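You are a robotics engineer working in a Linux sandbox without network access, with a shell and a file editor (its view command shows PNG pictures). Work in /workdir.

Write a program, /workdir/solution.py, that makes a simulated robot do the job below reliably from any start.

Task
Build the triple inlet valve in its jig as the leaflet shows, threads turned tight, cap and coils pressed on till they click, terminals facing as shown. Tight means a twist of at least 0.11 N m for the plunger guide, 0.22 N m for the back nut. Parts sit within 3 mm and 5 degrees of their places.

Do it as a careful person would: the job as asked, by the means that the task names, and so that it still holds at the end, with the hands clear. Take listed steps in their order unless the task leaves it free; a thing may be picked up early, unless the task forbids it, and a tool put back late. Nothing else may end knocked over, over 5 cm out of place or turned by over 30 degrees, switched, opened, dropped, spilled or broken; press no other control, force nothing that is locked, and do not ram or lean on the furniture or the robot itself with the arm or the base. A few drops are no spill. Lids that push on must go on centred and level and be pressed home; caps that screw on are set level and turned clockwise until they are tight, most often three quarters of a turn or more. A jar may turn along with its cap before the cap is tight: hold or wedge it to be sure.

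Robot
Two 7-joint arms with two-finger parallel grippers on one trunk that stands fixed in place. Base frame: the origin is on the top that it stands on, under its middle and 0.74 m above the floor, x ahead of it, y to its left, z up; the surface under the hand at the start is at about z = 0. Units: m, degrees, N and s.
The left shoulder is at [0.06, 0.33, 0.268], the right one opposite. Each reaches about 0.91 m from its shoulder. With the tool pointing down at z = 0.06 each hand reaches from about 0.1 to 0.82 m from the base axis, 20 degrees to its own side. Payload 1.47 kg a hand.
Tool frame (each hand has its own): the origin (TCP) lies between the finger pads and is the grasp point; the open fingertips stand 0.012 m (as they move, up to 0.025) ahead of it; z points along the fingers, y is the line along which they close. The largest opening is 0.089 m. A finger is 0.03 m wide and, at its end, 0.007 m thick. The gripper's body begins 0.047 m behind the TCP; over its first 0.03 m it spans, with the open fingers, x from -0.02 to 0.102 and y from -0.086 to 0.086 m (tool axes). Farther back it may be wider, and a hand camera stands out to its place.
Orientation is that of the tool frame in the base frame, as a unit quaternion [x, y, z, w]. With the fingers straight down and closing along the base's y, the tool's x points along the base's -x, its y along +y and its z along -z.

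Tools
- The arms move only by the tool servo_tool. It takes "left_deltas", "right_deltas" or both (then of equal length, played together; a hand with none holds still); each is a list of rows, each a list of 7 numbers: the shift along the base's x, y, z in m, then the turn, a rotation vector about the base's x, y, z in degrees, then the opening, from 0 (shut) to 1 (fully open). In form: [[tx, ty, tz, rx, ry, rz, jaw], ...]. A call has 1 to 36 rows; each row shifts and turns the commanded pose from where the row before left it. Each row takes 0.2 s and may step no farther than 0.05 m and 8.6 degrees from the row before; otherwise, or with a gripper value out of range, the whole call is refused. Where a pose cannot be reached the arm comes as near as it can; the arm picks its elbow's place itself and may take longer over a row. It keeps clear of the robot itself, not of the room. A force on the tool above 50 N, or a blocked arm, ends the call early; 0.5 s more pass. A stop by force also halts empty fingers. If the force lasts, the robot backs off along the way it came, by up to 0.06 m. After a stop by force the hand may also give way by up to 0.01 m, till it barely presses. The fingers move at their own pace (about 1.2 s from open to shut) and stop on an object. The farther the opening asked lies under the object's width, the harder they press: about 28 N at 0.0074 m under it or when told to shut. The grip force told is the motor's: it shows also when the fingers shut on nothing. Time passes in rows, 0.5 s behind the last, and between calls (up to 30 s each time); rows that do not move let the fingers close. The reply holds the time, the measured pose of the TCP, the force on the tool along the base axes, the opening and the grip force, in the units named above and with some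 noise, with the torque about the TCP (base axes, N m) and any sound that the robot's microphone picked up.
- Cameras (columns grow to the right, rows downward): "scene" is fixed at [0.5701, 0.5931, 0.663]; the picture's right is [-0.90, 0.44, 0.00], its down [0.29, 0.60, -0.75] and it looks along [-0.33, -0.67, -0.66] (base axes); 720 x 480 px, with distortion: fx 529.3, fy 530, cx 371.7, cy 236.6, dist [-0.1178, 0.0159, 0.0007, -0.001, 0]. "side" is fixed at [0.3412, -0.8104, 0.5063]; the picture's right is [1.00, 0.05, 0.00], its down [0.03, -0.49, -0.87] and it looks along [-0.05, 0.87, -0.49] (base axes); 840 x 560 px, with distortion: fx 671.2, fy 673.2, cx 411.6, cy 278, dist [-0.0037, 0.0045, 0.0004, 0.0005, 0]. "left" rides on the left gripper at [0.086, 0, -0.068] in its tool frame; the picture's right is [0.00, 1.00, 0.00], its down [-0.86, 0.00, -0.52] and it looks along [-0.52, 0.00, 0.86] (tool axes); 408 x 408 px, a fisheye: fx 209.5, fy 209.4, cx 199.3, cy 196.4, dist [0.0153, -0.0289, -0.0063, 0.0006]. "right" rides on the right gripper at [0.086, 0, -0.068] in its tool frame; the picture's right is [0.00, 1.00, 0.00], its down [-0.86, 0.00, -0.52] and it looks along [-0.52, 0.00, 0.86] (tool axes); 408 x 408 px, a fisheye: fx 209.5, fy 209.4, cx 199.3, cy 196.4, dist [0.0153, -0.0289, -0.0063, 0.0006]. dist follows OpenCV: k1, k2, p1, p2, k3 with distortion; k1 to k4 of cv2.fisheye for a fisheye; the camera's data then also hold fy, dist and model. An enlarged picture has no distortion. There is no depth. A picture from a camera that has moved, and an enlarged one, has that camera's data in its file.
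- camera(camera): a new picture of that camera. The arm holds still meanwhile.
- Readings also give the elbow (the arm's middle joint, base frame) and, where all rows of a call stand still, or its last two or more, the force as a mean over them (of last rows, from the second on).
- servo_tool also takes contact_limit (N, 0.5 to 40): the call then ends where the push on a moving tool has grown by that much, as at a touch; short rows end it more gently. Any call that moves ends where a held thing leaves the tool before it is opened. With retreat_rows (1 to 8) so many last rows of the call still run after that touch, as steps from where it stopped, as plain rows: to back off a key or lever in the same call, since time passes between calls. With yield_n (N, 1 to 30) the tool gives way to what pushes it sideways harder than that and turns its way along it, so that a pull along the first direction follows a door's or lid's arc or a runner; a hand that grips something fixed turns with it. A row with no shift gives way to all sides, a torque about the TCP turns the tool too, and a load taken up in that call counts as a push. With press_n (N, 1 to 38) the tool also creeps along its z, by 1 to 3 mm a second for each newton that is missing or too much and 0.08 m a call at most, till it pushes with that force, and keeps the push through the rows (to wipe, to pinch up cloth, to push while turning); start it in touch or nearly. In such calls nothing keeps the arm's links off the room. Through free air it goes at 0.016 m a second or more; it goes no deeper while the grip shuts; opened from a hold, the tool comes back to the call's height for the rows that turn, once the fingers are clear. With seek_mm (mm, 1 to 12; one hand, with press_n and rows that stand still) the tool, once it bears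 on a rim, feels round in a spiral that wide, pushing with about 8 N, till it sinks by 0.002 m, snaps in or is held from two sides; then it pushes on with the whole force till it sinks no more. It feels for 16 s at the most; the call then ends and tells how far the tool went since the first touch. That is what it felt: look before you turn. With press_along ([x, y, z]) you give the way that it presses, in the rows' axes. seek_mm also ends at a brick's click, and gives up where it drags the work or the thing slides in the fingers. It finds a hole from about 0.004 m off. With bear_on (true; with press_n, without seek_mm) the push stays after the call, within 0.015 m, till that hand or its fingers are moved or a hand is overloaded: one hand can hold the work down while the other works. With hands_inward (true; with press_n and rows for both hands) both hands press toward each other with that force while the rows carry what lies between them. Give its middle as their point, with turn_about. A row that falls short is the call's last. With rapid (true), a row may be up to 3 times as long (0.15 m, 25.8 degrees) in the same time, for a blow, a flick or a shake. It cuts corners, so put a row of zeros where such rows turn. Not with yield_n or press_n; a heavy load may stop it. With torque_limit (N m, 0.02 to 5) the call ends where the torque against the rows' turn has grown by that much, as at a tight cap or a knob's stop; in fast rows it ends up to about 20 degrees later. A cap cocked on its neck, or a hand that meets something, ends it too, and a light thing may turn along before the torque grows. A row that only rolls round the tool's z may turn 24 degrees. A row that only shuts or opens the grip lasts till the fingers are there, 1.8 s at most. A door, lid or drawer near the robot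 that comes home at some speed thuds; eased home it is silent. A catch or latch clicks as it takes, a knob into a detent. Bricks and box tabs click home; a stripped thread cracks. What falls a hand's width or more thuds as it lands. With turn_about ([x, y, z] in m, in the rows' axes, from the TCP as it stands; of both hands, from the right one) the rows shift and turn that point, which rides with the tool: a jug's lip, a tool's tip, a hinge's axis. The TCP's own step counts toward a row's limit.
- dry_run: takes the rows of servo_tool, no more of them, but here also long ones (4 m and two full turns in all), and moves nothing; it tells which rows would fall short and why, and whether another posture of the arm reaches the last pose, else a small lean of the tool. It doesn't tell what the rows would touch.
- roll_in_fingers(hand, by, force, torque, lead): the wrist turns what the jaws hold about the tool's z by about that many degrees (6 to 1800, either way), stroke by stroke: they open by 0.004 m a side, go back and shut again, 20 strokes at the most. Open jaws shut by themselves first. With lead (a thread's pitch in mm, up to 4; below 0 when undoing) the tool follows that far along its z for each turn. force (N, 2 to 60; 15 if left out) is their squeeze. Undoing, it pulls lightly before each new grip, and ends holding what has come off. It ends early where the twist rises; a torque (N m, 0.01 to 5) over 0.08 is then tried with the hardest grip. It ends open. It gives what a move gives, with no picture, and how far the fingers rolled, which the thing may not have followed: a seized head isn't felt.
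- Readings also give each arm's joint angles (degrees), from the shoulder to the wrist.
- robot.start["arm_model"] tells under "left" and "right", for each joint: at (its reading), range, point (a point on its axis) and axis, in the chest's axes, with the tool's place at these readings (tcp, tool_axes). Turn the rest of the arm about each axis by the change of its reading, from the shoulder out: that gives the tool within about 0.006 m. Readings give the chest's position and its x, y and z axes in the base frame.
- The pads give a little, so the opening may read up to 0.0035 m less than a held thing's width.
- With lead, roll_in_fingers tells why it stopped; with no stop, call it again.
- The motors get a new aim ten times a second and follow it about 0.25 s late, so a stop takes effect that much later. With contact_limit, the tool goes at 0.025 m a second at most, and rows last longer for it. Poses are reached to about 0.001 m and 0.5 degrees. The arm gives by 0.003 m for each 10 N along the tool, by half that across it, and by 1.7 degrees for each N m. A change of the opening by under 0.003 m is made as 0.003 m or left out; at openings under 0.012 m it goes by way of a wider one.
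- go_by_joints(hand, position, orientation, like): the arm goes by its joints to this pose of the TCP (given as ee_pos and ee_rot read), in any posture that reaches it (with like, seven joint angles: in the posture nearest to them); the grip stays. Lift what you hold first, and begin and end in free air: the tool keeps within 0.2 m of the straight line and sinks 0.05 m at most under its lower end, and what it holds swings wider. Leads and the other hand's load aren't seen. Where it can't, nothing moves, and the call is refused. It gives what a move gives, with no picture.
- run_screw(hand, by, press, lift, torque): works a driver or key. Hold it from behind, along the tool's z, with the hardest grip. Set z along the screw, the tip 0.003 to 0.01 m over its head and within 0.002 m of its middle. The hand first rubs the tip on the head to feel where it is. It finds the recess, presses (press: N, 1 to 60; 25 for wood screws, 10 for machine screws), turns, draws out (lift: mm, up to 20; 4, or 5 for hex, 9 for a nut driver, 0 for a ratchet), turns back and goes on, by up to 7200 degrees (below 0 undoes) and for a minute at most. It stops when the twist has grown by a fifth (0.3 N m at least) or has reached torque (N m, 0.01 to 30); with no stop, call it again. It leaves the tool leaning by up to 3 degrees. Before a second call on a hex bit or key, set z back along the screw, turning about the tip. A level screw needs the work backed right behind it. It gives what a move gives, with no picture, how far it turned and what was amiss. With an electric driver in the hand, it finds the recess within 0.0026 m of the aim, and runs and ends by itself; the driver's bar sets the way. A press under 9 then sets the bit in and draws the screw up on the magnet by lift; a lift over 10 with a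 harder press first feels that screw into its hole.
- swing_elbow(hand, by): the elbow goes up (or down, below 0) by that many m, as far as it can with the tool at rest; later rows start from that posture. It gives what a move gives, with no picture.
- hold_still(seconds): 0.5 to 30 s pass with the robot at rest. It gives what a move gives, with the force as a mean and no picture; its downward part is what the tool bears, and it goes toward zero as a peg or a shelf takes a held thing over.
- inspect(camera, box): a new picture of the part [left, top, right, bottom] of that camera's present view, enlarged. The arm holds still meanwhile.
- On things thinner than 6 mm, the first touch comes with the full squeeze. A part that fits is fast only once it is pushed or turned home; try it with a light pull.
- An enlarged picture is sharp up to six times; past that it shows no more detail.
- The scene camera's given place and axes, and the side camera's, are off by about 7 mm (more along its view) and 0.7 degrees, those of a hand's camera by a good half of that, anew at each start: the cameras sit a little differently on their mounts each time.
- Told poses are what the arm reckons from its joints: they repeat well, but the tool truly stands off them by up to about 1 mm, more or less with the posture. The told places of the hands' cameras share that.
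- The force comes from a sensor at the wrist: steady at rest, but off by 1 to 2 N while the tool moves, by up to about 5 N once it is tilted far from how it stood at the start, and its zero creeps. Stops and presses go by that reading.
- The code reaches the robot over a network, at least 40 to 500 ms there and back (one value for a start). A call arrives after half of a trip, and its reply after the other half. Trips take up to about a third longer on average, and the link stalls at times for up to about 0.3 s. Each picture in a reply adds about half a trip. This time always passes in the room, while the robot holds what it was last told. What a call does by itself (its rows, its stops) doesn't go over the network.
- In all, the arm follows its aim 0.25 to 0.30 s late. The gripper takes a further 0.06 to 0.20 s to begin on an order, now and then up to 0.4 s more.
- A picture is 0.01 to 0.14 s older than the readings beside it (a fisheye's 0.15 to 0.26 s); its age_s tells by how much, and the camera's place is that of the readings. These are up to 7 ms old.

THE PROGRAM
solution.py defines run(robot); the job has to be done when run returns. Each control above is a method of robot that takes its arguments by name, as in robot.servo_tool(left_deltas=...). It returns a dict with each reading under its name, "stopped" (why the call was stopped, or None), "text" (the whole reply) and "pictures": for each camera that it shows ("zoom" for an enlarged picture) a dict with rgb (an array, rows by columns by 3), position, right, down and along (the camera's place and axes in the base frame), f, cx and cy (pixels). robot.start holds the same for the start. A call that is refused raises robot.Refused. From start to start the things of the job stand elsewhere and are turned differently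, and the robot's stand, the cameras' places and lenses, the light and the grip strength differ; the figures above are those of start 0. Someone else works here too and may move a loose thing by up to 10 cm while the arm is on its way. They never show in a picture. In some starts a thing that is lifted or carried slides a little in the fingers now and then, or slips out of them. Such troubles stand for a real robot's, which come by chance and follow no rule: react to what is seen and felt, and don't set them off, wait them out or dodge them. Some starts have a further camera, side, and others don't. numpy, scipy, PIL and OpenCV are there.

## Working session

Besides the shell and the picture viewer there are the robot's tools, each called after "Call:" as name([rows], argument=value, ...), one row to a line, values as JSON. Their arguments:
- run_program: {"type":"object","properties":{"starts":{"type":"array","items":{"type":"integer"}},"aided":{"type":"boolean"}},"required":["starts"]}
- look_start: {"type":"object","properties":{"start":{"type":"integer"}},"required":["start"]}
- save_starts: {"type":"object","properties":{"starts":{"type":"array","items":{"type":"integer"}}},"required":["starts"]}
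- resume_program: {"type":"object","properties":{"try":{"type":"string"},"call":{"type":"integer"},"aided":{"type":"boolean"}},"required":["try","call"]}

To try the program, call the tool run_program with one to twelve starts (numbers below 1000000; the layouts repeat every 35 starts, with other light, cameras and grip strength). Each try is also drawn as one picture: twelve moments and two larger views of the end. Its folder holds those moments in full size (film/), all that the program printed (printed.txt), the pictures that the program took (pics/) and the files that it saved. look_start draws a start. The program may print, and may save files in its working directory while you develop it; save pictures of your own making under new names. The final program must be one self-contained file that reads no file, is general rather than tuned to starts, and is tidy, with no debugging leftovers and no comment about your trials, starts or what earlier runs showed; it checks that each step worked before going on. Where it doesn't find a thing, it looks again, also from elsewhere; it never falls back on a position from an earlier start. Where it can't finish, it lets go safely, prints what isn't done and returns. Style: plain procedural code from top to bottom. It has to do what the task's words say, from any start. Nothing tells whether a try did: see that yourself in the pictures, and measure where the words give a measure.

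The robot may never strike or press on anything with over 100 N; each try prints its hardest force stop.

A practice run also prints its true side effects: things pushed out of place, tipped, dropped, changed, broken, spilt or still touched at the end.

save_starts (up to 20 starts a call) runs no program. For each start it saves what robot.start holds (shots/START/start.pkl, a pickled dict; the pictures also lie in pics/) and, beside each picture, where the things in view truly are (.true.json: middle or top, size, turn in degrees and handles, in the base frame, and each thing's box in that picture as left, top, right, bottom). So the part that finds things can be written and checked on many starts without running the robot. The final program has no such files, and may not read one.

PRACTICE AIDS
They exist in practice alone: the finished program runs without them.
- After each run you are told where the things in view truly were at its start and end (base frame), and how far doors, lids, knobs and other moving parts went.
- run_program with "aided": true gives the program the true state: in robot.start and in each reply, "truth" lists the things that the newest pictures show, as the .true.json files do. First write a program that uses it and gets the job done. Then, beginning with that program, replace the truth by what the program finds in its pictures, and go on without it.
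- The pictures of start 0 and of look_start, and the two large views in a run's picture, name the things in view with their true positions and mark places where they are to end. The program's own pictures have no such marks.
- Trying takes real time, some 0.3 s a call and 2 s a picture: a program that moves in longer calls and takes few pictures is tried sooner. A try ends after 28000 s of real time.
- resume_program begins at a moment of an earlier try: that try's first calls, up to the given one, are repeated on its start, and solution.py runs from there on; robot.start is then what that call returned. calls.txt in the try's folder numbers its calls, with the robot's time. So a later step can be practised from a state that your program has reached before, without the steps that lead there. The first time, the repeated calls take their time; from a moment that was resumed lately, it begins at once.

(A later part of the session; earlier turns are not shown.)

```bash
cd /workdir; cat src/i_handle.py
```

```text
# ---------------------------------------------------------------- picking up and putting down

def look_at(thing, hand):
    """Brings what is known of a loose thing and its neighbours up to date from a close picture;
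    if it does not look as expected, it counts as fallen."""
    pic = close_up(hand, middle_of(thing), MODELS[thing['kind']]['radius'] + 22)
    score, T = locate(thing['kind'], pic, thing['pose'], 8, thing)
    thing['fallen'] = not thing.pop('examined', False) and score < 0.6
    thing.update(pose=T if score > LIKELY else thing['pose'], score=SURE + 0.05)
    for near in THINGS:
        if near['loose'] and near is not thing and in_frame(pic, project(pic, middle_of(near)), 40):
            score, T = locate(near['kind'], pic, near['pose'], 4, near)
            near['pose'] = T if score > LIKELY + 0.04 else near['pose']


def fit_held(hand, slack, axes):
    """Where the picture shows the held thing, in the tool's frame, and the share of its edges that it shows."""
    held = ARM[hand]['held']
    model, expected = MODELS[held['kind']], ARM[hand]['pose'] @ held['in_hand']
    pic = close_up(hand, apply(expected, model['middle']), model['radius'] + 8)
    T, share, _ = fit(model, expected, [pic], slack, [finger_blockers(pic)], axes, start=1.0)
    return inverse(pic['tool']) @ T, share


def grips_it(hand):
    arm, grip = ARM[hand], ARM[hand]['held']['grip']
    return arm['grip'] > 0.8 and min(-5, 4 - grip['give']) < arm['width'] - grip['width'] < 2.8


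def pick_up(thing, hand, held):
    """Looks once more, takes the thing and lifts it. Gives False, untouched, if the plan no longer suits it."""
    arm, grip, planned = ARM[hand], held['grip'], thing['pose']
    map_room()
    set_opening(hand, grip['width'] + 8)
    travel(hand, hover_over(planned @ inverse(held['in_hand']), arm['jaw']), rest=1)
    set_opening(hand, next((width for width in np.linspace(max(grip['width'] + 25, 55), arm['jaw'], 4)
                            if has_room(arm['pose'], hand_points(arm['jaw'], width))), arm['jaw']))
    look_at(thing, hand)
    if thing['fallen']:
        return False
    grasp = thing['pose'] @ inverse(held['in_hand'])
    map_room(but=thing)
    opening = next((grip['width'] + extra for extra in (14, 10, 7)
                    if has_room(above(grasp, 0.5), hand_points(grip['width'], grip['width'] + extra))), None)
    if opening is None or norm(turn_of(thing['pose'] @ inverse(planned))) > 12:
        return False
    set_opening(hand, opening)
    way = [above(grasp, CLEAR) @ pose((0, 0, -20)), above(grasp, CLEAR), grasp]
    if objection(hand, way) or move(hand, way, step=5, contact_limit=5)['stopped'] and arm['pose'][2, 3] > grasp[2, 3] + 1.5:
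        arm['failed'].append(stance(hand, grasp))
        thing['fallen'] = True
        raise Setback('the hand did not get down to the %s' % thing['kind'])
    set_opening(hand, grip['width'] - grip['give'])
    forget(thing)
    arm['held'] = held
    held['in_hand'] = inverse(arm['pose']) @ thing['pose']
    held['in_hand'][1, 3] -= apply(held['in_hand'], grip['line']).mean(0)[1]
    if not grips_it(hand):
        raise Setback('the fingers did not close on the %s' % thing['kind'])
    yaw_slack = 3 if LOOKS[thing['kind']]['spin'] or abs(planned[2, 2]) < 0.9 else 0
    held['in_hand'], held['share'] = fit_held(hand, (1.5, 1.5, 0, 0, 0, yaw_slack), np.eye(3))
    if draw_up(hand)['stopped'] or not grips_it(hand):
        raise Setback('the %s did not come up' % thing['kind'])
    map_room()
    return True


def has_slid(hand):
    """Compares the held thing's place in the fingers with where it was, and notes the new one if it has moved."""
    held, axes = ARM[hand]['held'], ARM[hand]['pose'][:3, :3]
    if not grips_it(hand):
        raise Setback('the %s slipped out of the fingers' % held['kind'])
    now, share = fit_held(hand, (2, 0.3, 0.3, 0, 3, 0), axes)
    corners = MODELS[held['kind']]['rough']
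    slid = norm(apply(now, corners) - apply(held['in_hand'], corners), axis=1).mean() > 0.9 or share < 0.7 * held['share']
    if slid:
        held['in_hand'] = fit_held(hand, (4, 0.3, 4, 0, 10, 0), axes)[0]
    return slid


def let_go(hand, at):
    """Opens the fingers, notes the thing in this pose and draws the hand up."""
    arm = ARM[hand]
    held, arm['held'] = arm['held'], None
    thing = dict(kind=held['kind'], pose=at, score=1.0, loose=True)
    THINGS.append(thing)
    set_opening(hand, held['grip']['width'] + 6)
    draw_up(hand)
    map_room()
    return thing


def put_down(hand, goals):
    """Sets the held thing on the mat in the handiest of these poses; gives None if the arm can serve none."""
    held = ARM[hand]['held']
    goal = goal_for(hand, held, goals, (0,), [])
    if goal is None:
        return None
    travel(hand, hover_over(goal @ inverse(held['in_hand']), held['grip']['width']))
    has_slid(hand)
    end = goal @ inverse(held['in_hand'])
    move(hand, [above(end, 15)])
    move(hand, [above(end, -2.5)], step=4, contact_limit=3)
    if ARM[hand]['pose'][2, 3] > end[2, 3] + 7:
        MAP['taken'].append(goal[:3, 3])
        raise Setback('something lies where the %s was to stand' % held['kind'])
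    return let_go(hand, resting(held['kind'], goal[:3, :3], apply(goal, MODELS[held['kind']]['middle'])))


def rest_goals(kind, up, near):
    """Poses on free mat with this side up. What lies on its side is laid across the nearer arm's reach."""
    tipped, goals = rest_turns(kind, up)[0], []
    for spot in free_spots(near):
        outward = unit(min((spot[:2] - s for s in SHOULDER.values()), key=norm))
        turns = [turn(z=yaw) @ tipped for yaw in np.arange(0, 360, 20) + DICE.uniform(0, 20)]
        goals += [resting(kind, R, spot) for R in turns if abs(up[2]) > 0.9 or abs(R[:2, 2] @ outward) < 0.5]
    return goals


def set_aside(hand):
    """Puts the held thing down on free mat, on the side that is nearest to how it hangs, or else where it lay."""
    held = ARM[hand]['held']
    now, looks = ARM[hand]['pose'] @ held['in_hand'], LOOKS[held['kind']]
    for up in sorted(np.array(looks['rests'] + looks['odd'], float), key=lambda r: -r @ now[2, :3]):
        thing = put_down(hand, rest_goals(held['kind'], up, now[:3, 3])) or put_down(hand, [held['home']])
        if thing:
            return thing
    raise Setback('there is no place to put the %s down' % held['kind'])


def top_end_is_free(kind, T):
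    """Whether a hand can lean over the top end of a thing that lies in this pose, as it must to stand it up."""
    heading, at = np.degrees(np.arctan2(T[1, 2], T[0, 2])), apply(T, MODELS[kind]['middle']) + 24 * UP
    leaned = [pose(at, down(heading, -32)), pose(at, down(heading + 180, 53))]
    return all(has_room(E, hand_points(20)) and any(comfortable(hand, E) and strain(hand, E) < 2.5 for hand in HANDS) for E in leaned)


def shift(thing):
    """Turns the thing a step towards upright, or else takes it into the open; gives it as it then lies, or None.
    A squat thing may be let go with a small gap under it, where the fingertips reach lower than its foot."""
    kind = thing['kind']
    map_room(but=thing)
    options = grasps(thing, GRIPS[kind], (0, 15, -15, 30, -30, 38, -37, 45, 52, 60), range(-16, 17, 2))
    rests = np.array(LOOKS[kind]['rests'] + LOOKS[kind]['odd'])
    now, gaps = np.argmax(rests @ thing['pose'][2, :3]), (0,) if kind in ('body', 'plunger', 'guide') else (0, 4, 8)
    for k, gap in itertools.product(range(now + 1), gaps):
        MAP['taken'] += [middle_of(thing)] * (k == now)
        goals = [above(goal, gap) for goal in rest_goals(kind, rests[k], middle_of(thing))]
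        if k == now and abs(rests[k, 2]) < 0.9:
            goals = [goal for goal in goals if top_end_is_free(kind, goal)] or goals
        hand, held = plan(thing, options if goals else [], goals)
        if hand:
            return (put_down(hand, goals) or set_aside(hand)) if pick_up(thing, hand, held) else thing
    return None


def drags(thing):
    """Tool poses with the shut fingertips on the thing, each with a pull that takes it towards open ground."""
    middle, own, shape = middle_of(thing), heights_of([thing]), hand_points(0)
    room = ndimage.distance_transform_edt(MAP['exact'] < floor_at(middle) + 3)
    pulls = [35 * turn(z=angle)[:, 0] for angle in np.arange(0, 360, 15) + DICE.uniform(0, 15)]
    for pull in sorted(pulls, key=lambda pull: -room[map_cells(middle + pull)] - 0.2 * room[map_cells(middle + pull / 2)])[:12]:
        gaps = [gap_under(shifted(thing['pose'], share * pull), MODELS[thing['kind']]['rough'], 'exact') for share in (0, 0.3, 0.6, 1)]
        if min(gaps) > min(gaps[0], 0) - 7:
            for lean, offset, heading in itertools.product((0, 25, -25), (0, 6, -6, 12, -12), DICE.permutation(24) * 15):
                T = pose(middle, down(heading, lean)) @ pose((offset, 0, -tip_ahead(0)))
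                tips = apply(T, shape[0])
                T = above(T, (own[map_cells(tips)] - tips[:, 2]).max())
                if all(has_room(shifted(T, share * pull - UP), shape) for share in (0, 0.5, 1)):
                    yield T, pull


def nudge(thing):
    """Drags a thing out of a place where no grip has room; gives it, or None if the fingertips cannot get there either."""
    map_room(but=thing)
    refused = dict(left=[], right=[])
    for T, pull in drags(thing):
        for hand in sorted(HANDS, key=lambda hand: strain(hand, T)):
            if comfortable(hand, T) and comfortable(hand, shifted(T, pull)) and can_reach(hand, T, 1, refused[hand]):
                map_room()
                set_opening(hand, 0)
                travel(hand, hover_over(T, 0), rest=1)
                thing.update(fallen=True, pose=shifted(thing['pose'], pull / 2))
                move(hand, [above(T, CLEAR)], step=10)
                move(hand, [above(T, -3)], step=2, contact_limit=3)
                move(hand, [shifted(ARM[hand]['aim'], pull)], step=4, contact_limit=10)
                draw_up(hand)
                return thing
    return None


def make_way(thing):
    """Moves a neighbour that may keep the hands from the thing."""
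    def gap(t):
        return norm(middle_of(t) - middle_of(thing)) - MODELS[t['kind']]['radius']

    if not any(map(shift, sorted((t for t in THINGS if t['loose'] and t is not thing and gap(t) < 90), key=gap)[:3])):
        raise Setback('no hand can get at the %s' % thing['kind'])
    return thing


def fetch(thing, goals, sweep):
    """Ends holding the thing in its mounting grip; gives the hand and the goal that it can serve."""
    for _ in range(12):
        for hand in HANDS:
            right_wrist(hand)
        if thing.get('fallen') and not examine(thing):
            MAP['lost'].append(middle_of(thing))
            raise Setback('the %s is not where it was seen' % thing['kind'])
        map_room(but=thing)
        options = grasps(thing, GRIPS[thing['kind']][:1], [0], [0, 5, -5]) if thing['pose'][2, 2] > 0.998 else []
        hand, held = plan(thing, options, goals, sweep)
        if not hand:
            thing = shift(thing) or nudge(thing) or make_way(thing)
        elif pick_up(thing, hand, held):
            goal = goal_for(hand, held, goals, sweep, [])
            if goal is not None and held['share'] > 0.3:
                return hand, goal
            thing = set_aside(hand)
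    raise Setback('the %s could not be brought into a good grip' % thing['kind'])


def free_hands():
    """After a setback: draws the hands up, notes where a thing got lost and puts down what is still held."""
    for hand, arm in ARM.items():
        play(hand, still(hand, 2))
        if arm['held'] and not grips_it(hand):
            MAP['lost'].append(arm['pose'][:3, 3])
            set_opening(hand, max(arm['width'], arm['held']['grip']['width']) + 6)
            arm['held'] = None
        map_room()
        if gap_under(arm['pose'], bulk(hand), 'tight') < 25:
            draw_up(hand)
        right_wrist(hand)
        if arm['held']:
            set_aside(hand)
```

```bash
cd /workdir; cat src/z_run.py src/j_mount.py src/g_survey.py
```

```text
# ---------------------------------------------------------------- the job

WHOLE_BENCH = (np.array([250.0, 0, 0]), 1000)


def look_round():
    """Finds the jig, sets the cameras right on it, and then finds all the rest."""
    if not all_of('jig'):
        for hand in HANDS:
            move(hand, [above(ARM[hand]['pose'], TRAVEL_HEIGHT - ARM[hand]['pose'][2, 3])], rest=0)
        MAP['pictures'] = survey(*WHOLE_BENCH)
        find_things(MAP['pictures'], ['jig', 'body'])
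    if not all_of('jig'):
        raise Setback('the jig is not to be seen')
    map_clutter()
    for hand in HANDS[::-1]:
        if not ARM[hand]['calibrated']:
            calibrate(hand)
    pics = MAP.pop('pictures')
    for pic in pics:
        pic['eye'] = pic['tool'] @ ARM[pic['hand']]['mount']
    for body in all_of('body'):
        forget(body)
    find_things(pics, list(LOOKS)[1:])
    map_clutter()
    if missing():
        look_again(*WHOLE_BENCH)


def next_part(kind):
    """A loose part of this kind, the least troublesome and nearest one; it looks again for what has gone astray."""
    while MAP['lost'] and missing():
        look_again(MAP['lost'][-1] * (1, 1, 0), 170)
        MAP['lost'].pop()
    MAP['lost'].clear()
    if not all_of(kind, loose=True) and kind in missing():
        look_again(*WHOLE_BENCH)
    if not all_of(kind, loose=True):
        raise Setback('no loose %s is to be found' % kind)
    thing = min(all_of(kind, loose=True), key=lambda t: (t.get('tries', 0), norm(middle_of(t) - base_of(kind)['pose'][:3, 3])))
    thing['tries'] = thing.get('tries', 0) + 1
    return thing


def take_step(kind, spot):
    if not all(arm['calibrated'] for arm in ARM.values()):
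        look_round()
    for thing in [t for t in THINGS if t['loose'] and floor_at(middle_of(t)) and kind == 'body' != t['kind'] and 'tries' not in t]:
        thing['tries'] = 0
        shift(thing)
    begun = [thing for thing in all_of(kind, loose=False) if not thing['done']]
    make_fast(begun[0] if begun else insert(next_part(kind), spot), spot)


def run(robot):
    connect(robot)
    steps = list(STEPS)
    while steps and LINK['setbacks'] < 8:
        try:
            if LINK['setbacks']:
                free_hands()
            take_step(*steps[0])
            steps, LINK['setbacks'] = steps[1:], 0
        except (Setback, robot.Refused) as trouble:
            LINK['setbacks'] += 1
            print('Setback with the %s: %s.' % (steps[0][0], trouble))
    for _ in range(3):
        try:
            free_hands()
            for hand in HANDS:
                park(hand)
            break
        except (Setback, robot.Refused) as trouble:
            print('Setback in clearing the hands: %s.' % trouble)
    print('Not done: %s.' % ', '.join(kind for kind, _ in steps) if steps else 'The valve is built.')


# ---------------------------------------------------------------- mounting

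ANY_YAW = range(0, 360, 15)
# Heights of a part's foot in the body's frame (the body's own in the jig's). seat: when home; entry: where it first
# meets the valve; engaged: under which it has found its way in; lowest: how far the fingers take it.
# twist: what it is tightened to, in N m; soft: it bears only a light push.
PLACES = {
    'body': dict(seat=8, entry=30, engaged=10, lowest=6, yaws=[0]),
    'bracket': dict(seat=37.1, entry=54.7, engaged=39, lowest=35, yaws=[0, 180]),
    'nut': dict(seat=46.2, entry=61.7, engaged=55, lowest=48, yaws=ANY_YAW, twist=0.3),
    'limiter': dict(seat=36.2, entry=61.7, engaged=59.5, lowest=57.8, yaws=ANY_YAW),
    'filter': dict(seat=47.2, entry=61.7, engaged=58, lowest=55.3, yaws=ANY_YAW),
    'cap': dict(seat=56.8, entry=61.7, engaged=58, lowest=54, yaws=ANY_YAW, clicks=True),
    'diaphragm': dict(seat=36.2, entry=41.8, engaged=38.5, lowest=35.8, yaws=ANY_YAW, soft=True),
    'plunger': dict(seat=42.7, entry=49.2, engaged=45.5, lowest=42, yaws=ANY_YAW, soft=True),
    'guide': dict(seat=34, entry=72.6, engaged=41, lowest=34, yaws=ANY_YAW, twist=0.16),
    'coil': dict(seat=52, entry=81, engaged=60, lowest=50, yaws=[0], clicks=True),
}
STROKE, PITCH = 120, 2.0
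STEPS = [('body', (0, 0))] + [(kind, (INLET, 0)) for kind in ('bracket', 'nut', 'limiter', 'filter', 'cap')] + [
    (kind, (0, y)) for kind in ('diaphragm', 'plunger', 'guide', 'coil') for y in CUPS]


def base_of(kind):
    return all_of('jig' if kind == 'body' else 'body', loose=False)[0]


def sight_base(hand, base, spot):
    """Fits the jig or the body afresh, as this hand sees it now."""
    pic, held = close_up(hand, apply(base['pose'], (*spot, 36)), 95 if base['kind'] == 'jig' else 55), ARM[hand]['held']
    hidden = blockers_in(pic, base) + ([(MODELS[held['kind']], pic['tool'] @ held['in_hand'])] if held else [])
    T, share, _ = fit(MODELS[base['kind']], base['pose'], [pic], (1.5, 1.5, 0, 0, 0, 0.3), [hidden], start=1.0)
    if share < 0.25:
        raise Setback('the %s cannot be made out' % base['kind'])
    for thing in THINGS:
        if thing is not base and thing['kind'] in PLACES and not thing['loose']:
            thing['pose'] = T @ inverse(base['pose']) @ thing['pose']
    base['pose'] = T


def tips_at(seat, height, width, rotation):
    """The tool pose that has its fingertips this high over a seat."""
    return pose(seat[:3, 3] + UP * (height + tip_ahead(width)), rotation)


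def lower_onto(hand, base, spot, facing):
    """Carries the held part over its place and lowers it till it is engaged."""
    arm, held = ARM[hand], ARM[hand]['held']
    place = PLACES[held['kind']]

    def tool_at(height):
        return base['pose'] @ pose((*spot, height), facing) @ inverse(held['in_hand'])

    def foot():
        return (inverse(base['pose']) @ arm['pose'] @ held['in_hand'])[2, 3]

    travel(hand, tool_at(place['entry'] + 35))
    if has_slid(hand):
        if tool_at(0)[2, 2] > -0.97:
            raise Setback('the %s has turned in the fingers' % held['kind'])
        move(hand, [tool_at(place['entry'] + 35)], rest=3)
    sight_base(hand, base, spot)
    LINK['clicked'] = False
    for height, step in ((place['entry'] + 12, 15), (place['entry'] + 3, 5)):
        if move(hand, [tool_at(height)], step=step)['stopped'] or not grips_it(hand):
            raise Setback('the %s did not get down to its place' % held['kind'])
    move(hand, [tool_at(place['lowest'])], step=3, contact_limit=3 if 'soft' in place else 4)
    if foot() > place['engaged'] and grips_it(hand):
        play(hand, still(hand, 3), press_n=4 if 'soft' in place else 9, seek_mm=3, press_along=[0, 0, -1])
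    if foot() > place['engaged'] + 3 * ('clicks' in place) or not grips_it(hand):
        raise Setback('the %s did not go into its place' % held['kind'])
    if held['kind'] == 'nut' and foot() < place['lowest'] + 1.2:
        held['in_hand'] = held['in_hand'] @ pose(2 * MODELS['nut']['middle'], turn(x=180))
        raise Setback('the nut slides past the thread, so it is upside down')


def press_till_click(hand):
    for force in (14, 24, 31, 37):
        if not LINK['clicked']:
            play(hand, still(hand, 8), press_n=force, press_along=[0, 0, -1])
    return LINK['clicked']


def insert(thing, spot):
    """Puts a loose part into its place and lets go; one that slips out right over its place may have got there too."""
    kind = thing['kind']
    place, base = PLACES[kind], base_of(kind)
    goals = [base['pose'] @ pose((*spot, max(place['seat'], place['lowest'])), turn(z=yaw)) for yaw in place['yaws']]
    hand, goal = fetch(thing, goals, range(-STROKE // 2, STROKE // 2 + 1, 30) if 'twist' in place else (0,))
    arm, facing = ARM[hand], (inverse(base['pose']) @ goal)[:3, :3]
    try:
        lower_onto(hand, base, spot, facing)
    except Setback:
        if grips_it(hand) or norm((arm['pose'] @ arm['held']['in_hand'] - goal)[:2, 3]) > 10:
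            raise
    guided = grips_it(hand)
    fast = guided and press_till_click(hand) if 'clicks' in place else 'twist' not in place and kind != 'diaphragm'
    thing = let_go(hand, base['pose'] @ pose((*spot, place['seat']), facing))
    thing.update(loose=False, hand=hand, rotation=down(yaw_of(arm['pose'])), guided=guided, fast=fast, done=False)
    return thing


def sight_seat(thing, base, spot):
    """Where a part really stands in its place; if it is not to be seen there from three sides, it counts as lost."""
    kind, hand, place, grip = thing['kind'], thing['hand'], PLACES[thing['kind']], GRIPS[thing['kind']][0]
    gripped = thing['pose'] @ pose((grip['line'][0, 0], 0, max(place['lowest'] - place['seat'], 0)))
    for twist in (0, 60, -60):
        way = way_to(hand, raised(hand, tips_at(gripped, grip['tip'] + HOVER, 0, turn(z=twist) @ thing['rotation'])))
        if way:
            follow(hand, way, 0)
            set_opening(hand, 70)
            sight_base(hand, base, spot)
            pic = close_up(hand, middle_of(thing), MODELS[kind]['radius'] + 15)
            score, T = max((locate(kind, pic, above(thing['pose'], rise), 0, thing, (0.4, 0.4, 3, 0, 0, 4))
                            for rise in (0, 3, 6, 10)), key=lambda s: s[0])
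            if score > (0.42 if thing['guided'] else 0.63 if kind == 'guide' else 0.52):
                return T
    forget(thing)
    MAP['lost'].append(middle_of(thing))
    raise Setback('the %s is not in its place' % kind)


def screw_down(thing, rise):
    """Turns a part clockwise in short strokes, until it takes the twist that it is to have."""
    hand, grip = thing['hand'], GRIPS[thing['kind']][0]
    wound_back = turn(z=STROKE / 2) @ thing['rotation']
    set_opening(hand, grip['width'] + 10)
    move(hand, [tips_at(thing['pose'], rise + grip['tip'] + 35, grip['width'], wound_back)], rest=0)
    for stroke in range(20):
        height = max(rise - stroke * PITCH * STROKE / 360, 0) + grip['tip']
        if move(hand, [tips_at(thing['pose'], height, grip['width'], wound_back)], step=7, rest=0)['stopped']:
            raise Setback('the fingers cannot get round the %s' % thing['kind'])
        reply = LINK['robot'].roll_in_fingers(hand=hand, by=STROKE, force=25, torque=PLACES[thing['kind']]['twist'], lead=PITCH)
        if 'torque asked' in note(reply)['text']:
            return True
    return False


def press_on_top(thing, rise):
    """Pushes a part down with the fingertips; on a coil they stand astride the guide."""
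    kind, hand = thing['kind'], thing['hand']
    top, width = rise + MODELS[kind]['rough'][:, 2].max(), 17 if kind == 'coil' else 0
    set_opening(hand, width)
    move(hand, [tips_at(thing['pose'], top + 20, width, thing['rotation'])])
    move(hand, [tips_at(thing['pose'], top + 7, width, thing['rotation'])], step=7)
    move(hand, [tips_at(thing['pose'], top - 4, width, thing['rotation'])], step=2, contact_limit=3)
    if 'clicks' in PLACES[kind]:
        press_till_click(hand)
    return True


def make_fast(thing, spot):
    """Screws or presses a part that stands in its place, as it needs, until a look shows it home."""
    kind, hand = thing['kind'], thing['hand']
    place, base = PLACES[kind], base_of(kind)
    park(other(hand))
    for _ in range(4):
        seen = sight_seat(thing, base, spot)
        rise = seen[2, 3] - thing['pose'][2, 3]
        if rise < (4.5 if kind == 'plunger' else 2.2) and thing['fast']:
            thing['done'] = True
            return
        if 'twist' not in place and 'clicks' not in place and kind != 'diaphragm':
            break
        thing['fast'] = (screw_down if 'twist' in place else press_on_top)(thing, max(rise, 0))
        draw_up(hand)
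    if 'twist' not in place and 'clicks' not in place:
        thing.update(pose=seen, loose=True)
    raise Setback('the %s does not go home' % kind)

# ---------------------------------------------------------------- the first look round

def covered(hand, T, cells):
    """Which of these points of the ground the tiles show from a tool pose."""
    eye = T @ ARM[hand]['mount']
    q, sight = apply(inverse(eye), cells), eye[:2, 3] - cells[:, :2]
    seen = (abs(q[:, 0]) < 0.5 * q[:, 2]) & (q[:, 1] > -0.72 * q[:, 2]) & (q[:, 1] < 0.24 * q[:, 2])
    for post in POSTS:
        along = np.clip(((post - cells[:, :2]) * sight).sum(1) / (sight * sight).sum(1), 0, 1)
        seen &= norm(cells[:, :2] + along[:, None] * sight - post, axis=1) > 55
    return seen


def survey(around, reach):
    """Pictures the mat within reach of a point from above, each place twice, from stations drawn afresh."""
    pics, cells = [], GROUND[::12, ::12].reshape(-1, 3)
    cells = cells[norm((cells - around)[:, :2], axis=1) < reach]
    wanted, hands = np.ones(len(cells)), HANDS if around[1] >= 0 else HANDS[::-1]
    for hand in hands:
        park(other(hand))
        set_opening(hand, FULL_OPENING)
        spots = [from_stance(hand, v) for v in DICE.uniform((-145, 200, TRAVEL_HEIGHT, -130, 0), (145, 680, TRAVEL_HEIGHT, 130, 0), (700, 5))]
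        sights = np.array([covered(hand, T, cells) for T in spots], float)
        mine = (cells[:, 1] * SIDE_OF[hand] > -60) | (hand == hands[-1] or reach < 300)
        for _ in range(40):
            on_mat = ndimage.maximum_filter(MAP['bare'], 15) & MAP['bench']
            worth = sights @ (wanted * mine * on_mat[tuple(np.array(map_cells(cells)) // CELL)])
            effort = [norm((stance(hand, T) - stance(hand, ARM[hand]['pose'])) * (1, 0.2, 0, 0.5, 0)) for T in spots]
            order = np.argsort(-worth / (np.array(effort) + 150))
            k = next((k for k in order[:150] if worth[k] > min(12, 0.1 * len(cells)) and way_round(hand, [spots[k]])), None)
            if k is None:
                break
            way = way_to(hand, spots[k])
            if way:
                follow(hand, way, 2)
                pics += tiles(hand)
                wanted = np.where(sights[k] > 0, np.where(wanted == 1, 0.3, 0), wanted)
                note_ground(pics[-5:])
                map_clutter()
            sights[k] = 0
    return pics


def calibrate(hand):
    """Finds how the camera really sits on the hand, from views of the jig from several sides."""
    jig, arm, model = all_of('jig')[0], ARM[hand], MODELS['jig']
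    aim = apply(jig['pose'], (15, 0, 20))
    park(other(hand))
    set_opening(hand, FULL_OPENING)
    pics = []
    for twist, lean, distance in ((135, 0, 215), (90, 25, 230), (45, 0, 200), (0, -12, 215), (0, 25, 200),
                                  (-45, 0, 240), (-90, 25, 200), (-90, 0, 215), (-135, 0, 215)):
        spot = raised(hand, viewpoint(hand, aim, bearing_of(hand, aim) + twist * SIDE_OF[hand], lean, distance))
        way = comfortable(hand, spot) and way_to(hand, spot)
        if way:
            follow(hand, way, 3)
            pics.append(close_up(hand, aim, 95, suits=('large', 'small')))
    if len(pics) < 4:
        raise Setback('the %s hand cannot look at the jig' % hand)
    T, told = jig['pose'], arm['mount']
    for first in (True, False, False):
        views = []
        for pic in pics:
            pic['eye'], hidden = pic['tool'] @ arm['mount'], finger_blockers(pic)
            own = locate('jig', pic, T, 20, jig, (8, 8, 8, 0.5, 0.5, 2))[1] if first else T
            views += [(pic, *m) for m in fit(model, own, [pic], (2, 2, 2, 0.5, 0.5, 0.5), [hidden])[2]]

        def misses(x):
            mount, place = arm['mount'] @ pose(x[:3], turn(*x[3:6])), T @ pose(x[6:9], turn(z=x[9]))
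            return np.concatenate([((project(dict(pic, eye=pic['tool'] @ mount), apply(place, points)) - pixels)
                                    * normals).sum(1) * weights for pic, points, pixels, normals, weights in views])

        x = least_squares(misses, np.zeros(10), loss='soft_l1', f_scale=0.5).x
        arm['mount'], T = arm['mount'] @ pose(x[:3], turn(*x[3:6])), T @ pose(x[6:9], turn(z=x[9]))
    if np.median(abs(misses(np.zeros(10)))) > 0.5:
        arm['mount'] = told
        forget(jig)
        raise Setback('the %s camera does not make out the jig' % hand)
    jig['pose'], arm['calibrated'] = T, True
    MAP['pictures'] += pics



# ---------------------------------------------------------------- looking again

def views_round(thing):
    """Close pictures of a thing from up to three sides, those first that nothing stands before."""
    middle, model, pics = middle_of(thing), MODELS[thing['kind']], []
    points, others = apply(thing['pose'], model['rough'][::8]), [(MODELS[t['kind']], t['pose']) for t in THINGS if t is not thing]
    map_room()
    for hand in sorted(HANDS, key=lambda hand: abs(norm(middle[:2] - SHOULDER[hand]) - 380)):
        spots = [raised(hand, viewpoint(hand, middle, bearing_of(hand, middle) + twist, 0, 150 + model['radius']))
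                 for twist in (-110, 0, 110, 55, -55, -155, 155)]
        for spot in sorted(spots, key=lambda T: round(-3 * unblocked(points, (T @ ARM[hand]['mount'])[:3, 3], others).mean())):
            if len(pics) < 3 and comfortable(hand, spot):
                park(other(hand))
                set_opening(hand, FULL_OPENING)
                way = way_to(hand, spot)
                if way:
                    follow(hand, way, 3)
                    pics.append(close_up(hand, middle, model['radius'] + 35))
    return pics


def settled(kind, T):
    """A pose that is close to one of the thing's rests is taken for that rest."""
    model = MODELS[kind]
    up = max(unit(np.array(LOOKS[kind]['rests'] + LOOKS[kind]['odd'], float)), key=lambda up: up @ T[2, :3])
    rest = resting(kind, Rotation.align_vectors([UP], [T[:3, :3] @ up])[0].as_matrix() @ T[:3, :3], apply(T, model['middle']))
    return rest if norm(apply(rest, model['rough']) - apply(T, model['rough']), axis=1).max() < 2.5 else T


def examine(thing):
    """Finds how a thing lies that may have fallen; if it is not there at all, forgets it and gives False."""
    kind, model, pics = thing['kind'], MODELS[thing['kind']], views_round(thing)
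    score, T = search(kind, pics, middle_of(thing), 25, True, True, thing) if pics else (0, thing['pose'])
    twin = T @ pose(model['middle'], turn(x=180)) @ pose(-model['middle'])
    hidden = [blockers_in(pic, thing) for pic in pics]
    fits = [fit(model, guess, pics, (3, 3, 3, 5, 5, 5), hidden, start=max(1.0, model['radius'] / 20)) for guess in (T, twin)]
    T, share, _ = max(fits, key=lambda f: (f[1] - 0.35) * sum(len(points) for points, *_ in f[2]))
    if score < LIKELY - 0.03 or share < 0.4:
        MAP['empty'].append((kind, middle_of(thing)))
        forget(thing)
        return False
    thing.update(pose=settled(kind, T), score=SURE + 0.05, fallen=False, examined=True)
    return True


def missing():
    return [kind for kind in LOOKS if kind != 'stand' and len(all_of(kind)) < LOOKS[kind]['count']]


def look_again(around, reach):
    """Searches for all that is missing, however it may lie, and examines the likeliest places."""
    pics, taken = survey(around, reach), heights_of(THINGS)
    for kind in missing():
        found = []
        for new in sightings(kind, pics, True):
            middle = middle_of(new)
            doubted = any(k == kind and norm((at - middle)[:2]) < 12 for k, at in MAP['empty'])
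            if new['score'] > (SURE if doubted else 0.5) and middle[2] > taken[map_cells(middle)] - 3:
                found.append(new)
            if sum(t['score'] > 0.72 for t in found) + len(all_of(kind)) >= LOOKS[kind]['count']:
                break
        examined = []
        for new in sorted(found, key=lambda t: 0.1 * norm(middle_of(t) - around) / reach - t['score']):
            if kind in missing() and len(examined) < 6 and all(norm(middle_of(new) - middle_of(t)) > 15 for t in examined):
                THINGS.append(new)
                examined.append(new)
                if examine(new) and any(t is not new and norm(middle_of(new) - middle_of(t)) < 7 for t in THINGS):
                    forget(new)
    map_clutter()
```

```bash
cd /workdir; cat src/h_grip.py dev/harness.py dev/e8.py dev/q7.py
```

```text
# ---------------------------------------------------------------- choosing a grip

def grip_at(span, width, tip, across=None, x=0.0, give=9.0):
    """span: the heights between which the pads touch; tip: the height of the fingertips; across: the way the jaws
    close, None if any way round will do; give: how far under the width they are told to close."""
    return dict(line=np.array([(x, 0, z) for z in np.arange(*span, 0.5)]), width=width, tip=tip, across=across, give=give)


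def end_grip(length):
    return grip_at((length / 2 - 2, length / 2 + 2), length, 0, (0, 0, 1))


# The first grip of each kind is the one to mount it with; the others only serve to move it.
GRIPS = {
    'body': [grip_at((24, 44), 29.8, 28, (0, 1, 0), INLET), grip_at((46, 61), 25.2, 46.5, None, INLET)],
    'bracket': [grip_at((0, 9), 36, 2.2, (1, 0, 0))],
    'nut': [grip_at((0, 9.3), 37.4, 2.5), end_grip(9.3)],
    'limiter': [grip_at((1, 10), 18, 5.5), end_grip(11)],
    'filter': [grip_at((2, 14), 18, 8), end_grip(23), grip_at((15, 23), 3, 16, (0, 1, 0))],
    'cap': [grip_at((0, 17), 31, 7), end_grip(18)],
    'diaphragm': [grip_at((5.5, 13), 13, 7.5, give=3), grip_at((0.5, 5), 18.1, 1.5, give=3), end_grip(13)],
    'plunger': [grip_at((1, 21), 8, 10)],
    'guide': [grip_at((19, 46), 12.9, 23), grip_at((1, 17), 30.6, 4), end_grip(48)],
    'coil': [grip_at((0, 26.5), 31, 11, (0, 1, 0)), end_grip(26.5)]
            + [grip_at((2, 25), 41.5, 11, (x, 0.87, 0), give=19) for x in (0.5, -0.5)],
}


def grasps(thing, grips, leans, shifts):
    """Tool poses that have room to take the thing, each as deep as it can be, with a cost and its grip."""
    P, model, found = thing['pose'], MODELS[thing['kind']], []
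    for order, grip in enumerate(grips):
        line, tip, shape = apply(P, grip['line']), tip_ahead(grip['width']), hand_points(grip['width'], grip['width'] + 8)
        pads, wide = np.vstack(hand_points(grip['width'] + 3)), hand_points(grip['width'], grip['width'] + 16)
        across = P[:3, :3] @ grip['across'] if grip['across'] else np.cross(P[:3, 2], UP)
        headings = np.degrees(np.arctan2(across[1], across[0])) + np.array([90, 270] if abs(across[2]) < 0.3 else [])
        if abs(P[2, 2]) > 0.9 and not grip['across']:
            headings = np.arange(0, 360, 10) + DICE.uniform(0, 10)
        deepest = line.mean(0) - UP * (grip['line'][:, 2].mean() - grip['tip'] if P[2, 2] > 0.9 else 10)
        for heading, lean, shift in itertools.product(headings, leans, shifts):
            R = down(heading, lean)
            lowest = pose(deepest + shift * turn(z=heading)[:, 0] - tip * R[:, 2], R)
            for rise in np.arange(max(0.0, 0.01 - spare_room(lowest, shape)), 22, 1.0):
                T = above(lowest, rise)
                q = apply(inverse(T), line)
                touch = 0.5 * ((abs(q[:, 0]) < 13.5) & (q[:, 2] < tip)).sum()
                if touch > 3.4 and not colour_at(model, apply(inverse(P) @ T, pads)).any() and has_room(T, shape):
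                    found.append((order + (not has_room(T, wide)) + abs(lean) / 40 + abs(shift) / 6 + 6 / touch + rise / 10, T, grip))
                    break
    return found


def strain(hand, T):
    """How awkward a tool pose is for the arm."""
    bearing, distance, _, twist, _ = stance(hand, T)
    inward = -turn(z=bearing)[:, 0] @ T[:3, 2]
    return (((distance - 400) / 200) ** 2 + (twist / 120) ** 2 + (bearing / 110) ** 2 + 3 * inward ** 2 + 6 * max(0, inward - 0.3)
            + (max(0, 25 - column_gap(T)) + max(0, 225 - distance) + max(0, 205 - stance(other(hand), T)[1])) / 10)


def endings(hand, held, goals, sweep=(0,)):
    """The goals that this hold can serve and the tool's pose at each, the easiest first.
    The hand must have room there when it is turned by each angle of sweep, and a little to spare while it is empty."""
    width, spare, found = held['grip']['width'] + 2, 2 * (held is not ARM[hand]['held']), []
    shape = hand_points(width + spare, width + spare + 14 * (len(sweep) > 1))
    ends = np.reshape(goals, (-1, 4, 4)) @ inverse(held['in_hand'])
    lowest = (ends[:, 2, :3] @ shape[0].T).min(1) + ends[:, 2, 3] + 2.4 - spare
    for k in np.flatnonzero((abs(ends[:, 2, 1]) < 0.1) & (ends[:, 2, 2] < -0.22) & (lowest > 1.2)):
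        turned = [above(ends[k], 2.4 - spare) @ pose((0, 0, 0), turn(z=angle)) for angle in sweep]
        if all(comfortable(hand, E) and has_room(E, shape) for E in turned):
            found.append((strain(hand, ends[k]) + 2 * k / len(goals) * (norm((goals[0] - goals[-1])[:, 3]) > 10), goals[k], ends[k]))
    return [(goal, end) for _, goal, end in sorted(found, key=lambda e: e[0])]


def can_reach(hand, T, width, refused):
    """Asks whether the arm can come down to a tool pose with this opening, unless it has refused one much like it."""
    traits, hover = np.r_[stance(hand, T), min(column_gap(T), 25)], hover_over(T, width)
    if (norm(hover - T) < 35 or len(refused) > 60 or any((abs(traits - known) < (8, 15, 50, 30, 6, 4)).all() for known in refused)
            or any((abs(traits[:5] - known) < (5, 15, 15, 80, 6)).all() for known in ARM[hand]['failed'])):
        return False
    park(other(hand))
    if way_to(hand, hover, [above(T, CLEAR), T], width):
        return True
    refused.append(traits)
    return False


def goal_for(hand, held, goals, sweep, refused):
    return next((goal for goal, end in endings(hand, held, goals, sweep) if can_reach(hand, end, held['grip']['width'], refused)), None)


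def plan(thing, options, goals, sweep=(0,)):
    """Chooses a hand and one of the grasps that can serve a goal; after a setback it is readier to try another."""
    picks = [(cost + strain(hand, T) + ((norm(goals[0][:2, 3] - SHOULDER[hand]) - 400) / 200) ** 2
              + DICE.uniform(0, LINK['setbacks']), hand, T, grip)
             for cost, T, grip in options for hand in HANDS if comfortable(hand, T)]
    refused = dict(left=[], right=[])
    for _, hand, T, grip in sorted(picks, key=lambda p: p[0]):
        if thing['pose'][2, 2] < -0.9 and not LOOKS[thing['kind']]['spin']:
            thing['pose'] = resting(thing['kind'], down(np.degrees(np.arctan2(-T[1, 2], -T[0, 2]))), middle_of(thing))
        held = dict(kind=thing['kind'], in_hand=inverse(T) @ thing['pose'], grip=grip, share=0.0, home=thing['pose'])
        if (endings(hand, held, goals, sweep) and can_reach(hand, T, grip['width'] + 8, refused[hand])
                and goal_for(hand, held, goals, sweep, refused[hand]) is not None):
            return hand, held
    return None, None


def free_spots(near):
    """Places on the mat with room all round, the handiest first."""
    ground, jig = GROUND[::2, ::2], all_of('jig')[0]['pose'][:3, 3]
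    free = MAP['tight'][::2 * CELL, ::2 * CELL] < 1
    for point in MAP['taken']:
        free &= norm((ground - point)[..., :2], axis=-1) > 20
    room = ndimage.distance_transform_edt(free) * 2 * CELL
    handy = np.min([abs(norm(ground[..., :2] - s, axis=-1) - 380) for s in SHOULDER.values()], 0)
    merit = np.minimum(room, 85) - 0.1 * handy - 0.05 * norm(ground - near, axis=-1) - 0.08 * norm(ground - jig, axis=-1)
    peaks = (merit == ndimage.maximum_filter(merit, 25)) & (room > 40) & (ground[..., 0] > 120)
    return ground[peaks][np.argsort(-merit[peaks])[:6]]


import pickle, zlib, base64, time
DEV = dict(stop=99, state=None, calls=0, n=0, t=0)
_log = open('log.txt', 'w')
def dlog(*a):
    _print(*a, file=_log, flush=True)
class Proxy:
    def __init__(self, robot):
        self.r, self.start, self.Refused = robot, robot.start, robot.Refused
    def __getattr__(self, name):
        def call(**kw):
            DEV['calls'] += 1
            try:
                rep = getattr(self.r, name)(**kw)
            except self.Refused as e:
                dlog(DEV['calls'], name, 'REFUSED', e); raise
            DEV['t'] = rep.get('time', DEV['t'])
            if name == 'inspect': DEV['truth'] = rep.get('truth') or []
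            hand = kw.get('hand') or ('left' if 'left_deltas' in kw else 'right')
            opts = {k: v for k, v in kw.items() if 'deltas' not in k and k != 'box'}
            if name == 'dry_run':
                dlog(DEV['calls'], name, hand, rep['text'].replace(' hand would fall short','')[:250].replace('\n', ' '))
            elif name != 'inspect':
                extra = [l for l in rep['text'].split('\n') if not l.startswith(('left_', 'right_', 'chest', 'time', 'left joints', 'right joints'))]
                dlog(DEV['calls'], 't%.0f' % DEV['t'], name[:5], hand[0], len(kw.get(hand + '_deltas', [])), ' '.join('%s=%s'%(k[:5],v) for k,v in opts.items() if k not in ('hand','press_along')), '[%.1f %.1f %.1f]'%tuple(np.array(rep[hand + '_ee_pos']) * 1000), 'F %.0f %.0f %.1f'%tuple(rep[hand + '_contact_force']), 'w%.1f g%.0f' % (rep[hand + '_gripper_width'] * 1000, rep[hand + '_gripper_force']), 'j %.0f %.0f %.0f' % tuple(rep[hand + '_joint angles'][4:]), ' '.join(extra).replace('the force on the tool changed by as much as was asked','TOUCH').split('; the commanded')[0][:200], 'HEARD %r' % rep['heard'] if 'heard' in rep else '')
            return rep
        return call
_connect,_take_step,_find_things,_run,_sight_seat,_lower_onto,_has_slid,_locate,_print=connect,take_step,find_things,run,sight_seat,lower_onto,has_slid,locate,print
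ALL=list(STEPS)
def print(*a,**k):
    dlog('PRINT','c%d'%DEV['calls'],*a); DEV['last']=a
def connect(robot):
    robot = Proxy(robot)
    if not DEV['state']:
        return _connect(robot)
    s = pickle.loads(zlib.decompress(base64.b85decode(DEV['state'])))
    LINK.update(robot=robot,clicked=False,setbacks=0); THINGS[:] = s['things']; MAP.update(s['map']); DEV['calls'] = s['calls']
    for h in HANDS: ARM[h].update(dict(failed=[]),**s['arm'][h])
    for t in THINGS: t.setdefault('done',True)
    map_clutter(); STEPS[:]=ALL[s['n']:DEV['stop']]
def run(robot):
    STEPS[:]=ALL[:DEV['stop']]
    try: _run(robot)
    except Exception:
        import traceback; tb=traceback.format_exc(); dlog(tb); print('CRASH',' '.join(tb.split('\n')[-5:])[-330:])
    _print(*DEV['last'])
    import resource; dlog('END t%.0f cpu %.0f mem %.0f'%(DEV['t'],time.process_time(),resource.getrusage(0).ru_maxrss/1000))
def take_step(kind,spot):
    n=ALL.index((kind,spot))
    if ARM['left']['calibrated'] and DEV.get('saved')!=n: dev_state(n); DEV['saved']=n
    if DEV['t']>DEV.get('limit',3300): raise RuntimeError('ABORT time')
    if LINK['setbacks']>=5:
        if kind=='body': raise RuntimeError('ABORT body')
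        return print('SKIP',kind)
    _take_step(kind,spot)
def find_things(pics,kinds):
    _find_things(pics,kinds)
    if kinds!=['jig','body']: dev_survey(pics,kinds)
_survey=survey
def survey(around,reach):
    if reach>500:
        DEV['whole']=DEV.get('whole',0)+1
        if DEV['whole']>3: raise RuntimeError('ABORT surveys')
    pics=_survey(around,reach)
    if ARM['left']['calibrated']: dev_survey(pics,[])
    return pics
def locate(*a,**k):
    r=_locate(*a,**k); DEV.setdefault('scores',[]).append(r[0])
    if 'call' in a[1] and a[1]['suits']==('small',): dlog('   locate',a[0],'%.2f'%r[0])
    return r
def sight_seat(thing,*a):
    DEV['scores']=[]
    try: r=_sight_seat(thing,*a)
    except Setback: dlog('SEAT',thing['kind'],'x rise none score %.2f'%max(DEV['scores']+[0])); raise
    dlog('SEAT',thing['kind'],thing['hand'],'rise %.1f%s%s score %.2f'%(r[2,3]-thing['pose'][2,3],'/%.0fdeg'%wrap(yaw_of(r)-yaw_of(thing['pose'])) if thing['kind'] in('coil','bracket') else '','!'*(len(DEV['scores'])//4-1),max(DEV['scores']))); return r
def lower_onto(hand,base,*a):
    h=ARM[hand]['held']; _lower_onto(hand,base,*a); dlog('LOWER',h['kind'][:4].ljust(4,'s'),hand,'foot %.1f'%(inverse(base['pose'])@ARM[hand]['pose']@h['in_hand'])[2,3])
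def has_slid(hand):
    b=ARM[hand]['held']['in_hand']; r=_has_slid(hand)
    if r: n=ARM[hand]['held']['in_hand']; m=MODELS[ARM[hand]['held']['kind']]['middle']; dlog('SLID',ARM[hand]['held']['kind'],(apply(n,m)-apply(b,m)).round(1),turn_of(n@inverse(b)).round(1))
    return r
_plan=plan
def plan(thing,options,goals,sweep=(0,)):
    t0=time.process_time(); r=_plan(thing,options,goals,sweep)
    if r[0]: dlog('PLAN',thing['kind'],middle_of(thing).round(),'up %.2f'%thing['pose'][2,2],r[0],'w',r[1]['grip']['width'],stance(r[0],thing['pose']@inverse(r[1]['in_hand'])).round(),'gap %.0f'%column_gap(thing['pose']@inverse(r[1]['in_hand'])),'-> up %.2f'%goals[0][2,2],'cpu %.1f'%(time.process_time()-t0))
    elif options: dlog('PLAN',thing['kind'],'none of',len(options),'x',len(goals),'cpu %.1f'%(time.process_time()-t0))
    return r
def dev_state(n):
    arm = {h: dict(a, lens={k: v for k, v in a['lens'].items() if k != 'rgb'}) for h, a in ARM.items()}
    m = {k: MAP[k] for k in ('bare', 'known', 'bench', 'robot', 'lost', 'taken', 'empty')}; m['views'] = np.ones_like(MAP['views']); m['bright'] = np.round(MAP['bright'] / MAP['views'] * 3) / 3
    open('state_%d.txt' % n, 'w').write('%d %s' % (DEV['calls'], base64.b85encode(zlib.compress(pickle.dumps(dict(things=THINGS, map=m, arm=arm, n=n, calls=DEV['calls'])))).decode()))
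    dlog('=== step', n, ALL[n], 'call', DEV['calls'], 'cpu %.0f' % time.process_time())
def _slim(p):
    return {k: v for k, v in p.items() if k in ('rgb', 'f', 'centre', 'hand', 'tool', 'eye', 'width', 'suits')}
def dev_survey(pics,kinds):
    DEV['n']+=1
    pickle.dump(dict(pics=[_slim(p) for p in pics], things=THINGS, map={k: MAP[k] for k in ('bare', 'bench')}), open('survey%s.pkl'%(DEV['n'] if DEV['n']>1 else ''), 'wb'))
    cv2.imwrite('map.png', cv2.applyColorMap(np.uint8(np.minimum(MAP['tight'], 300) ** .6 * 8.3)[::-1, ::-1], cv2.COLORMAP_TURBO))
    dlog('survey', len(pics), [(t['kind'], round(float(t['score']), 2), middle_of(t)[:2].round().tolist()) for t in THINGS[3:]])
    print('survey%d' % DEV['n'], len(pics), *missing())
_fit, _close_up = fit, close_up
def close_up(*a, **k):
    pic = _close_up(*a, **k); pic['call'] = DEV['calls']
    pickle.dump(_slim(pic), open('cu_%04d.pkl' % DEV['calls'], 'wb'))
    return pic
def fit(model, T, pics, slack, blockers=None, axes=np.eye(3), start=1.5):
    r = _fit(model, T, pics, slack, blockers, axes, start)
    kind = [k for k, m in MODELS.items() if m is model][0]
    if 'call' in pics[0] and pics[0]['suits']==('small',):
        d = apply(r[0], model['middle']) - apply(T, model['middle'])
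        dlog('   fit', pics[0]['call'], kind, 'share %.2f' % r[1], 'moved', (d @ pics[0]['tool'][:3, :3]).round(2), (turn_of(r[0] @ inverse(T)) @ pics[0]['tool'][:3, :3]).round(1), r[0][:3, 3].round(1))
        pickle.dump((pics[0]['call'], kind, r[0], r[1], [([k for k, m in MODELS.items() if m is b][0], P) for b, P in (blockers[0] if blockers else [])]), open('fits.pkl', 'ab'))
    return r


def dev_truth(thing):
    c=[t for t in DEV.get('truth',[]) if thing['kind'] in t['name'] and (thing['kind']!='plunger' or 'guide' not in t['name']) and 'centre' in t]
    tilt=np.degrees(np.arccos(np.clip(thing['pose'][2,2],-1,1))); text='%s c%d %s tilt %.0f'%(thing['kind'],DEV['calls'],middle_of(thing).round(),tilt)
    if not c: return False,text
    t=min(c,key=lambda t:norm(1000*np.array(t['centre'])-middle_of(thing)))
    return abs(tilt-t['tilt'])>12 or norm(1000*np.array(t['centre'])-middle_of(thing))>6, text+' truth %s %s'%((1000*np.array(t['centre'])).round(),t['tilt'])
_look_at,_examine,_search,_nudge,_views_round=look_at,examine,search,nudge,views_round
def look_at(thing,hand):
    _look_at(thing,hand); bad,text=dev_truth(thing); dlog('WRONG' if bad and not thing['fallen'] else 'LOOK',text,'fallen'*bool(thing['fallen']))
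def search(*a,**k):
    r=_search(*a,**k); DEV['score']=r[0]; return r
def views_round(thing):
    pics=_views_round(thing)
    pickle.dump(dict(pics=[_slim(p) for p in pics],things=THINGS,thing=thing),open('ex_%04d.pkl'%DEV['calls'],'wb'))
    for p in pics: del p['call']
    DEV['shares']=[]; return pics
def examine(thing):
    t0=time.process_time(); r=_examine(thing); bad,text=dev_truth(thing)
    dlog('EXAM','BAD' if bad and r else 'yes' if r else 'no',text,'%.2f'%DEV['score'],np.round(DEV['shares'][-2:],2),'%.0fs'%(time.process_time()-t0)); return r
def nudge(thing):
    r=_nudge(thing); print('NUDGE',r is not None); return r
_fit2=fit
def fit(*a,**k):
    r=_fit2(*a,**k); DEV.setdefault('shares',[]).append(r[1]); return r

_travel,_lower2=travel,lower_onto
def lower_onto(hand,base,spot,facing):
    kind=ARM[hand]['held']['kind']
    rng=DEV.setdefault('rng',np.random.default_rng(int(abs(all_of('jig')[0]['pose'][:2,3]).sum()*10)))
    if kind not in DEV.setdefault('dropped',[]) and not DEV['state']:
        DEV['dropped'].append(kind)
        if rng.random()<0.65:
            goal=base['pose']@pose((*spot,PLACES[kind]['entry']+35),facing)@inverse(ARM[hand]['held']['in_hand'])
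            way=way_to(hand,goal)
            if way:
                rows=rows_along(hand,way,30,8); k=int(rng.integers(0,max(1,len(rows)*0.8)))
                if k: play(hand,rows[:k])
                here=ARM[hand]['pose']; tilted=raised(hand,above(here,15)@pose((0,0,0),turn(y=rng.uniform(-25,45),x=rng.uniform(-20,20))))
                if not objection(hand,[here,tilted]): move(hand,[tilted])
                jaw=ARM[hand]['jaw']; set_opening(hand,ARM[hand]['width']+10)
                dlog('PRINT c%d DROP'%DEV['calls'],kind,ARM[hand]['pose'][:3,3].round())
                move(hand,[above(here,15)]); set_opening(hand,jaw)
                raise Setback('dropped')
    _lower2(hand,base,spot,facing)
ALL[:]=[s for s in ALL if s[1][1]==0]
# offline smoke test of nudge/examine with stubs
__name__='x'
exec(open('/workdir/dev/tp.py').read())
load_state('032_start20',8)
for h in HANDS:
    ARM[h]['pose']=from_stance(h,(SIDE_OF[h]*45,280,330,-SIDE_OF[h]*45,0)); ARM[h]['joints']=[0]*7; ARM[h]['held']=None
def show(t):
    t0=time.time(); map_room(but=t); r=next(((T,p) for T,p in drags(t) if any(comfortable(h,T) for h in HANDS)),None)
    print(t['kind'],(apply(inverse(J),middle_of(t))).round(),t['pose'][2,:3].round(1),r and ((r[0][:3,3]-middle_of(t)).round(),stance('left',r[0])[3:].round(),(J[:3,:3].T@r[1]).round()),'%.1fs'%(time.time()-t0))
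J=all_of('jig')[0]['pose']
t=all_of('diaphragm',loose=True)[0]; show(t)
for kind,loc,up in (('diaphragm',(84,-15),UP),('diaphragm',(29,-70),LEANING),('plunger',(27,-39),SIDE),('plunger',(22,-20),SIDE),('coil',(-29,50),(0,1,0)),('coil',(1,-92),(0,1,0)),('diaphragm',(25,-18),UP),('guide',(35,45),SIDE)):
    t=all_of(kind,loose=True)[0]; old=t['pose']
    for k in range(3):
        for _ in range(50):
            t['pose']=resting(kind,turn(z=DICE.uniform(0,360))@rest_turns(kind,up)[0],apply(J,(*loc,0))); map_room(but=t)
            if gap_under(t['pose'],MODELS[kind]['skin'],'exact')>-1: break
        show(t)
    t['pose']=old
```

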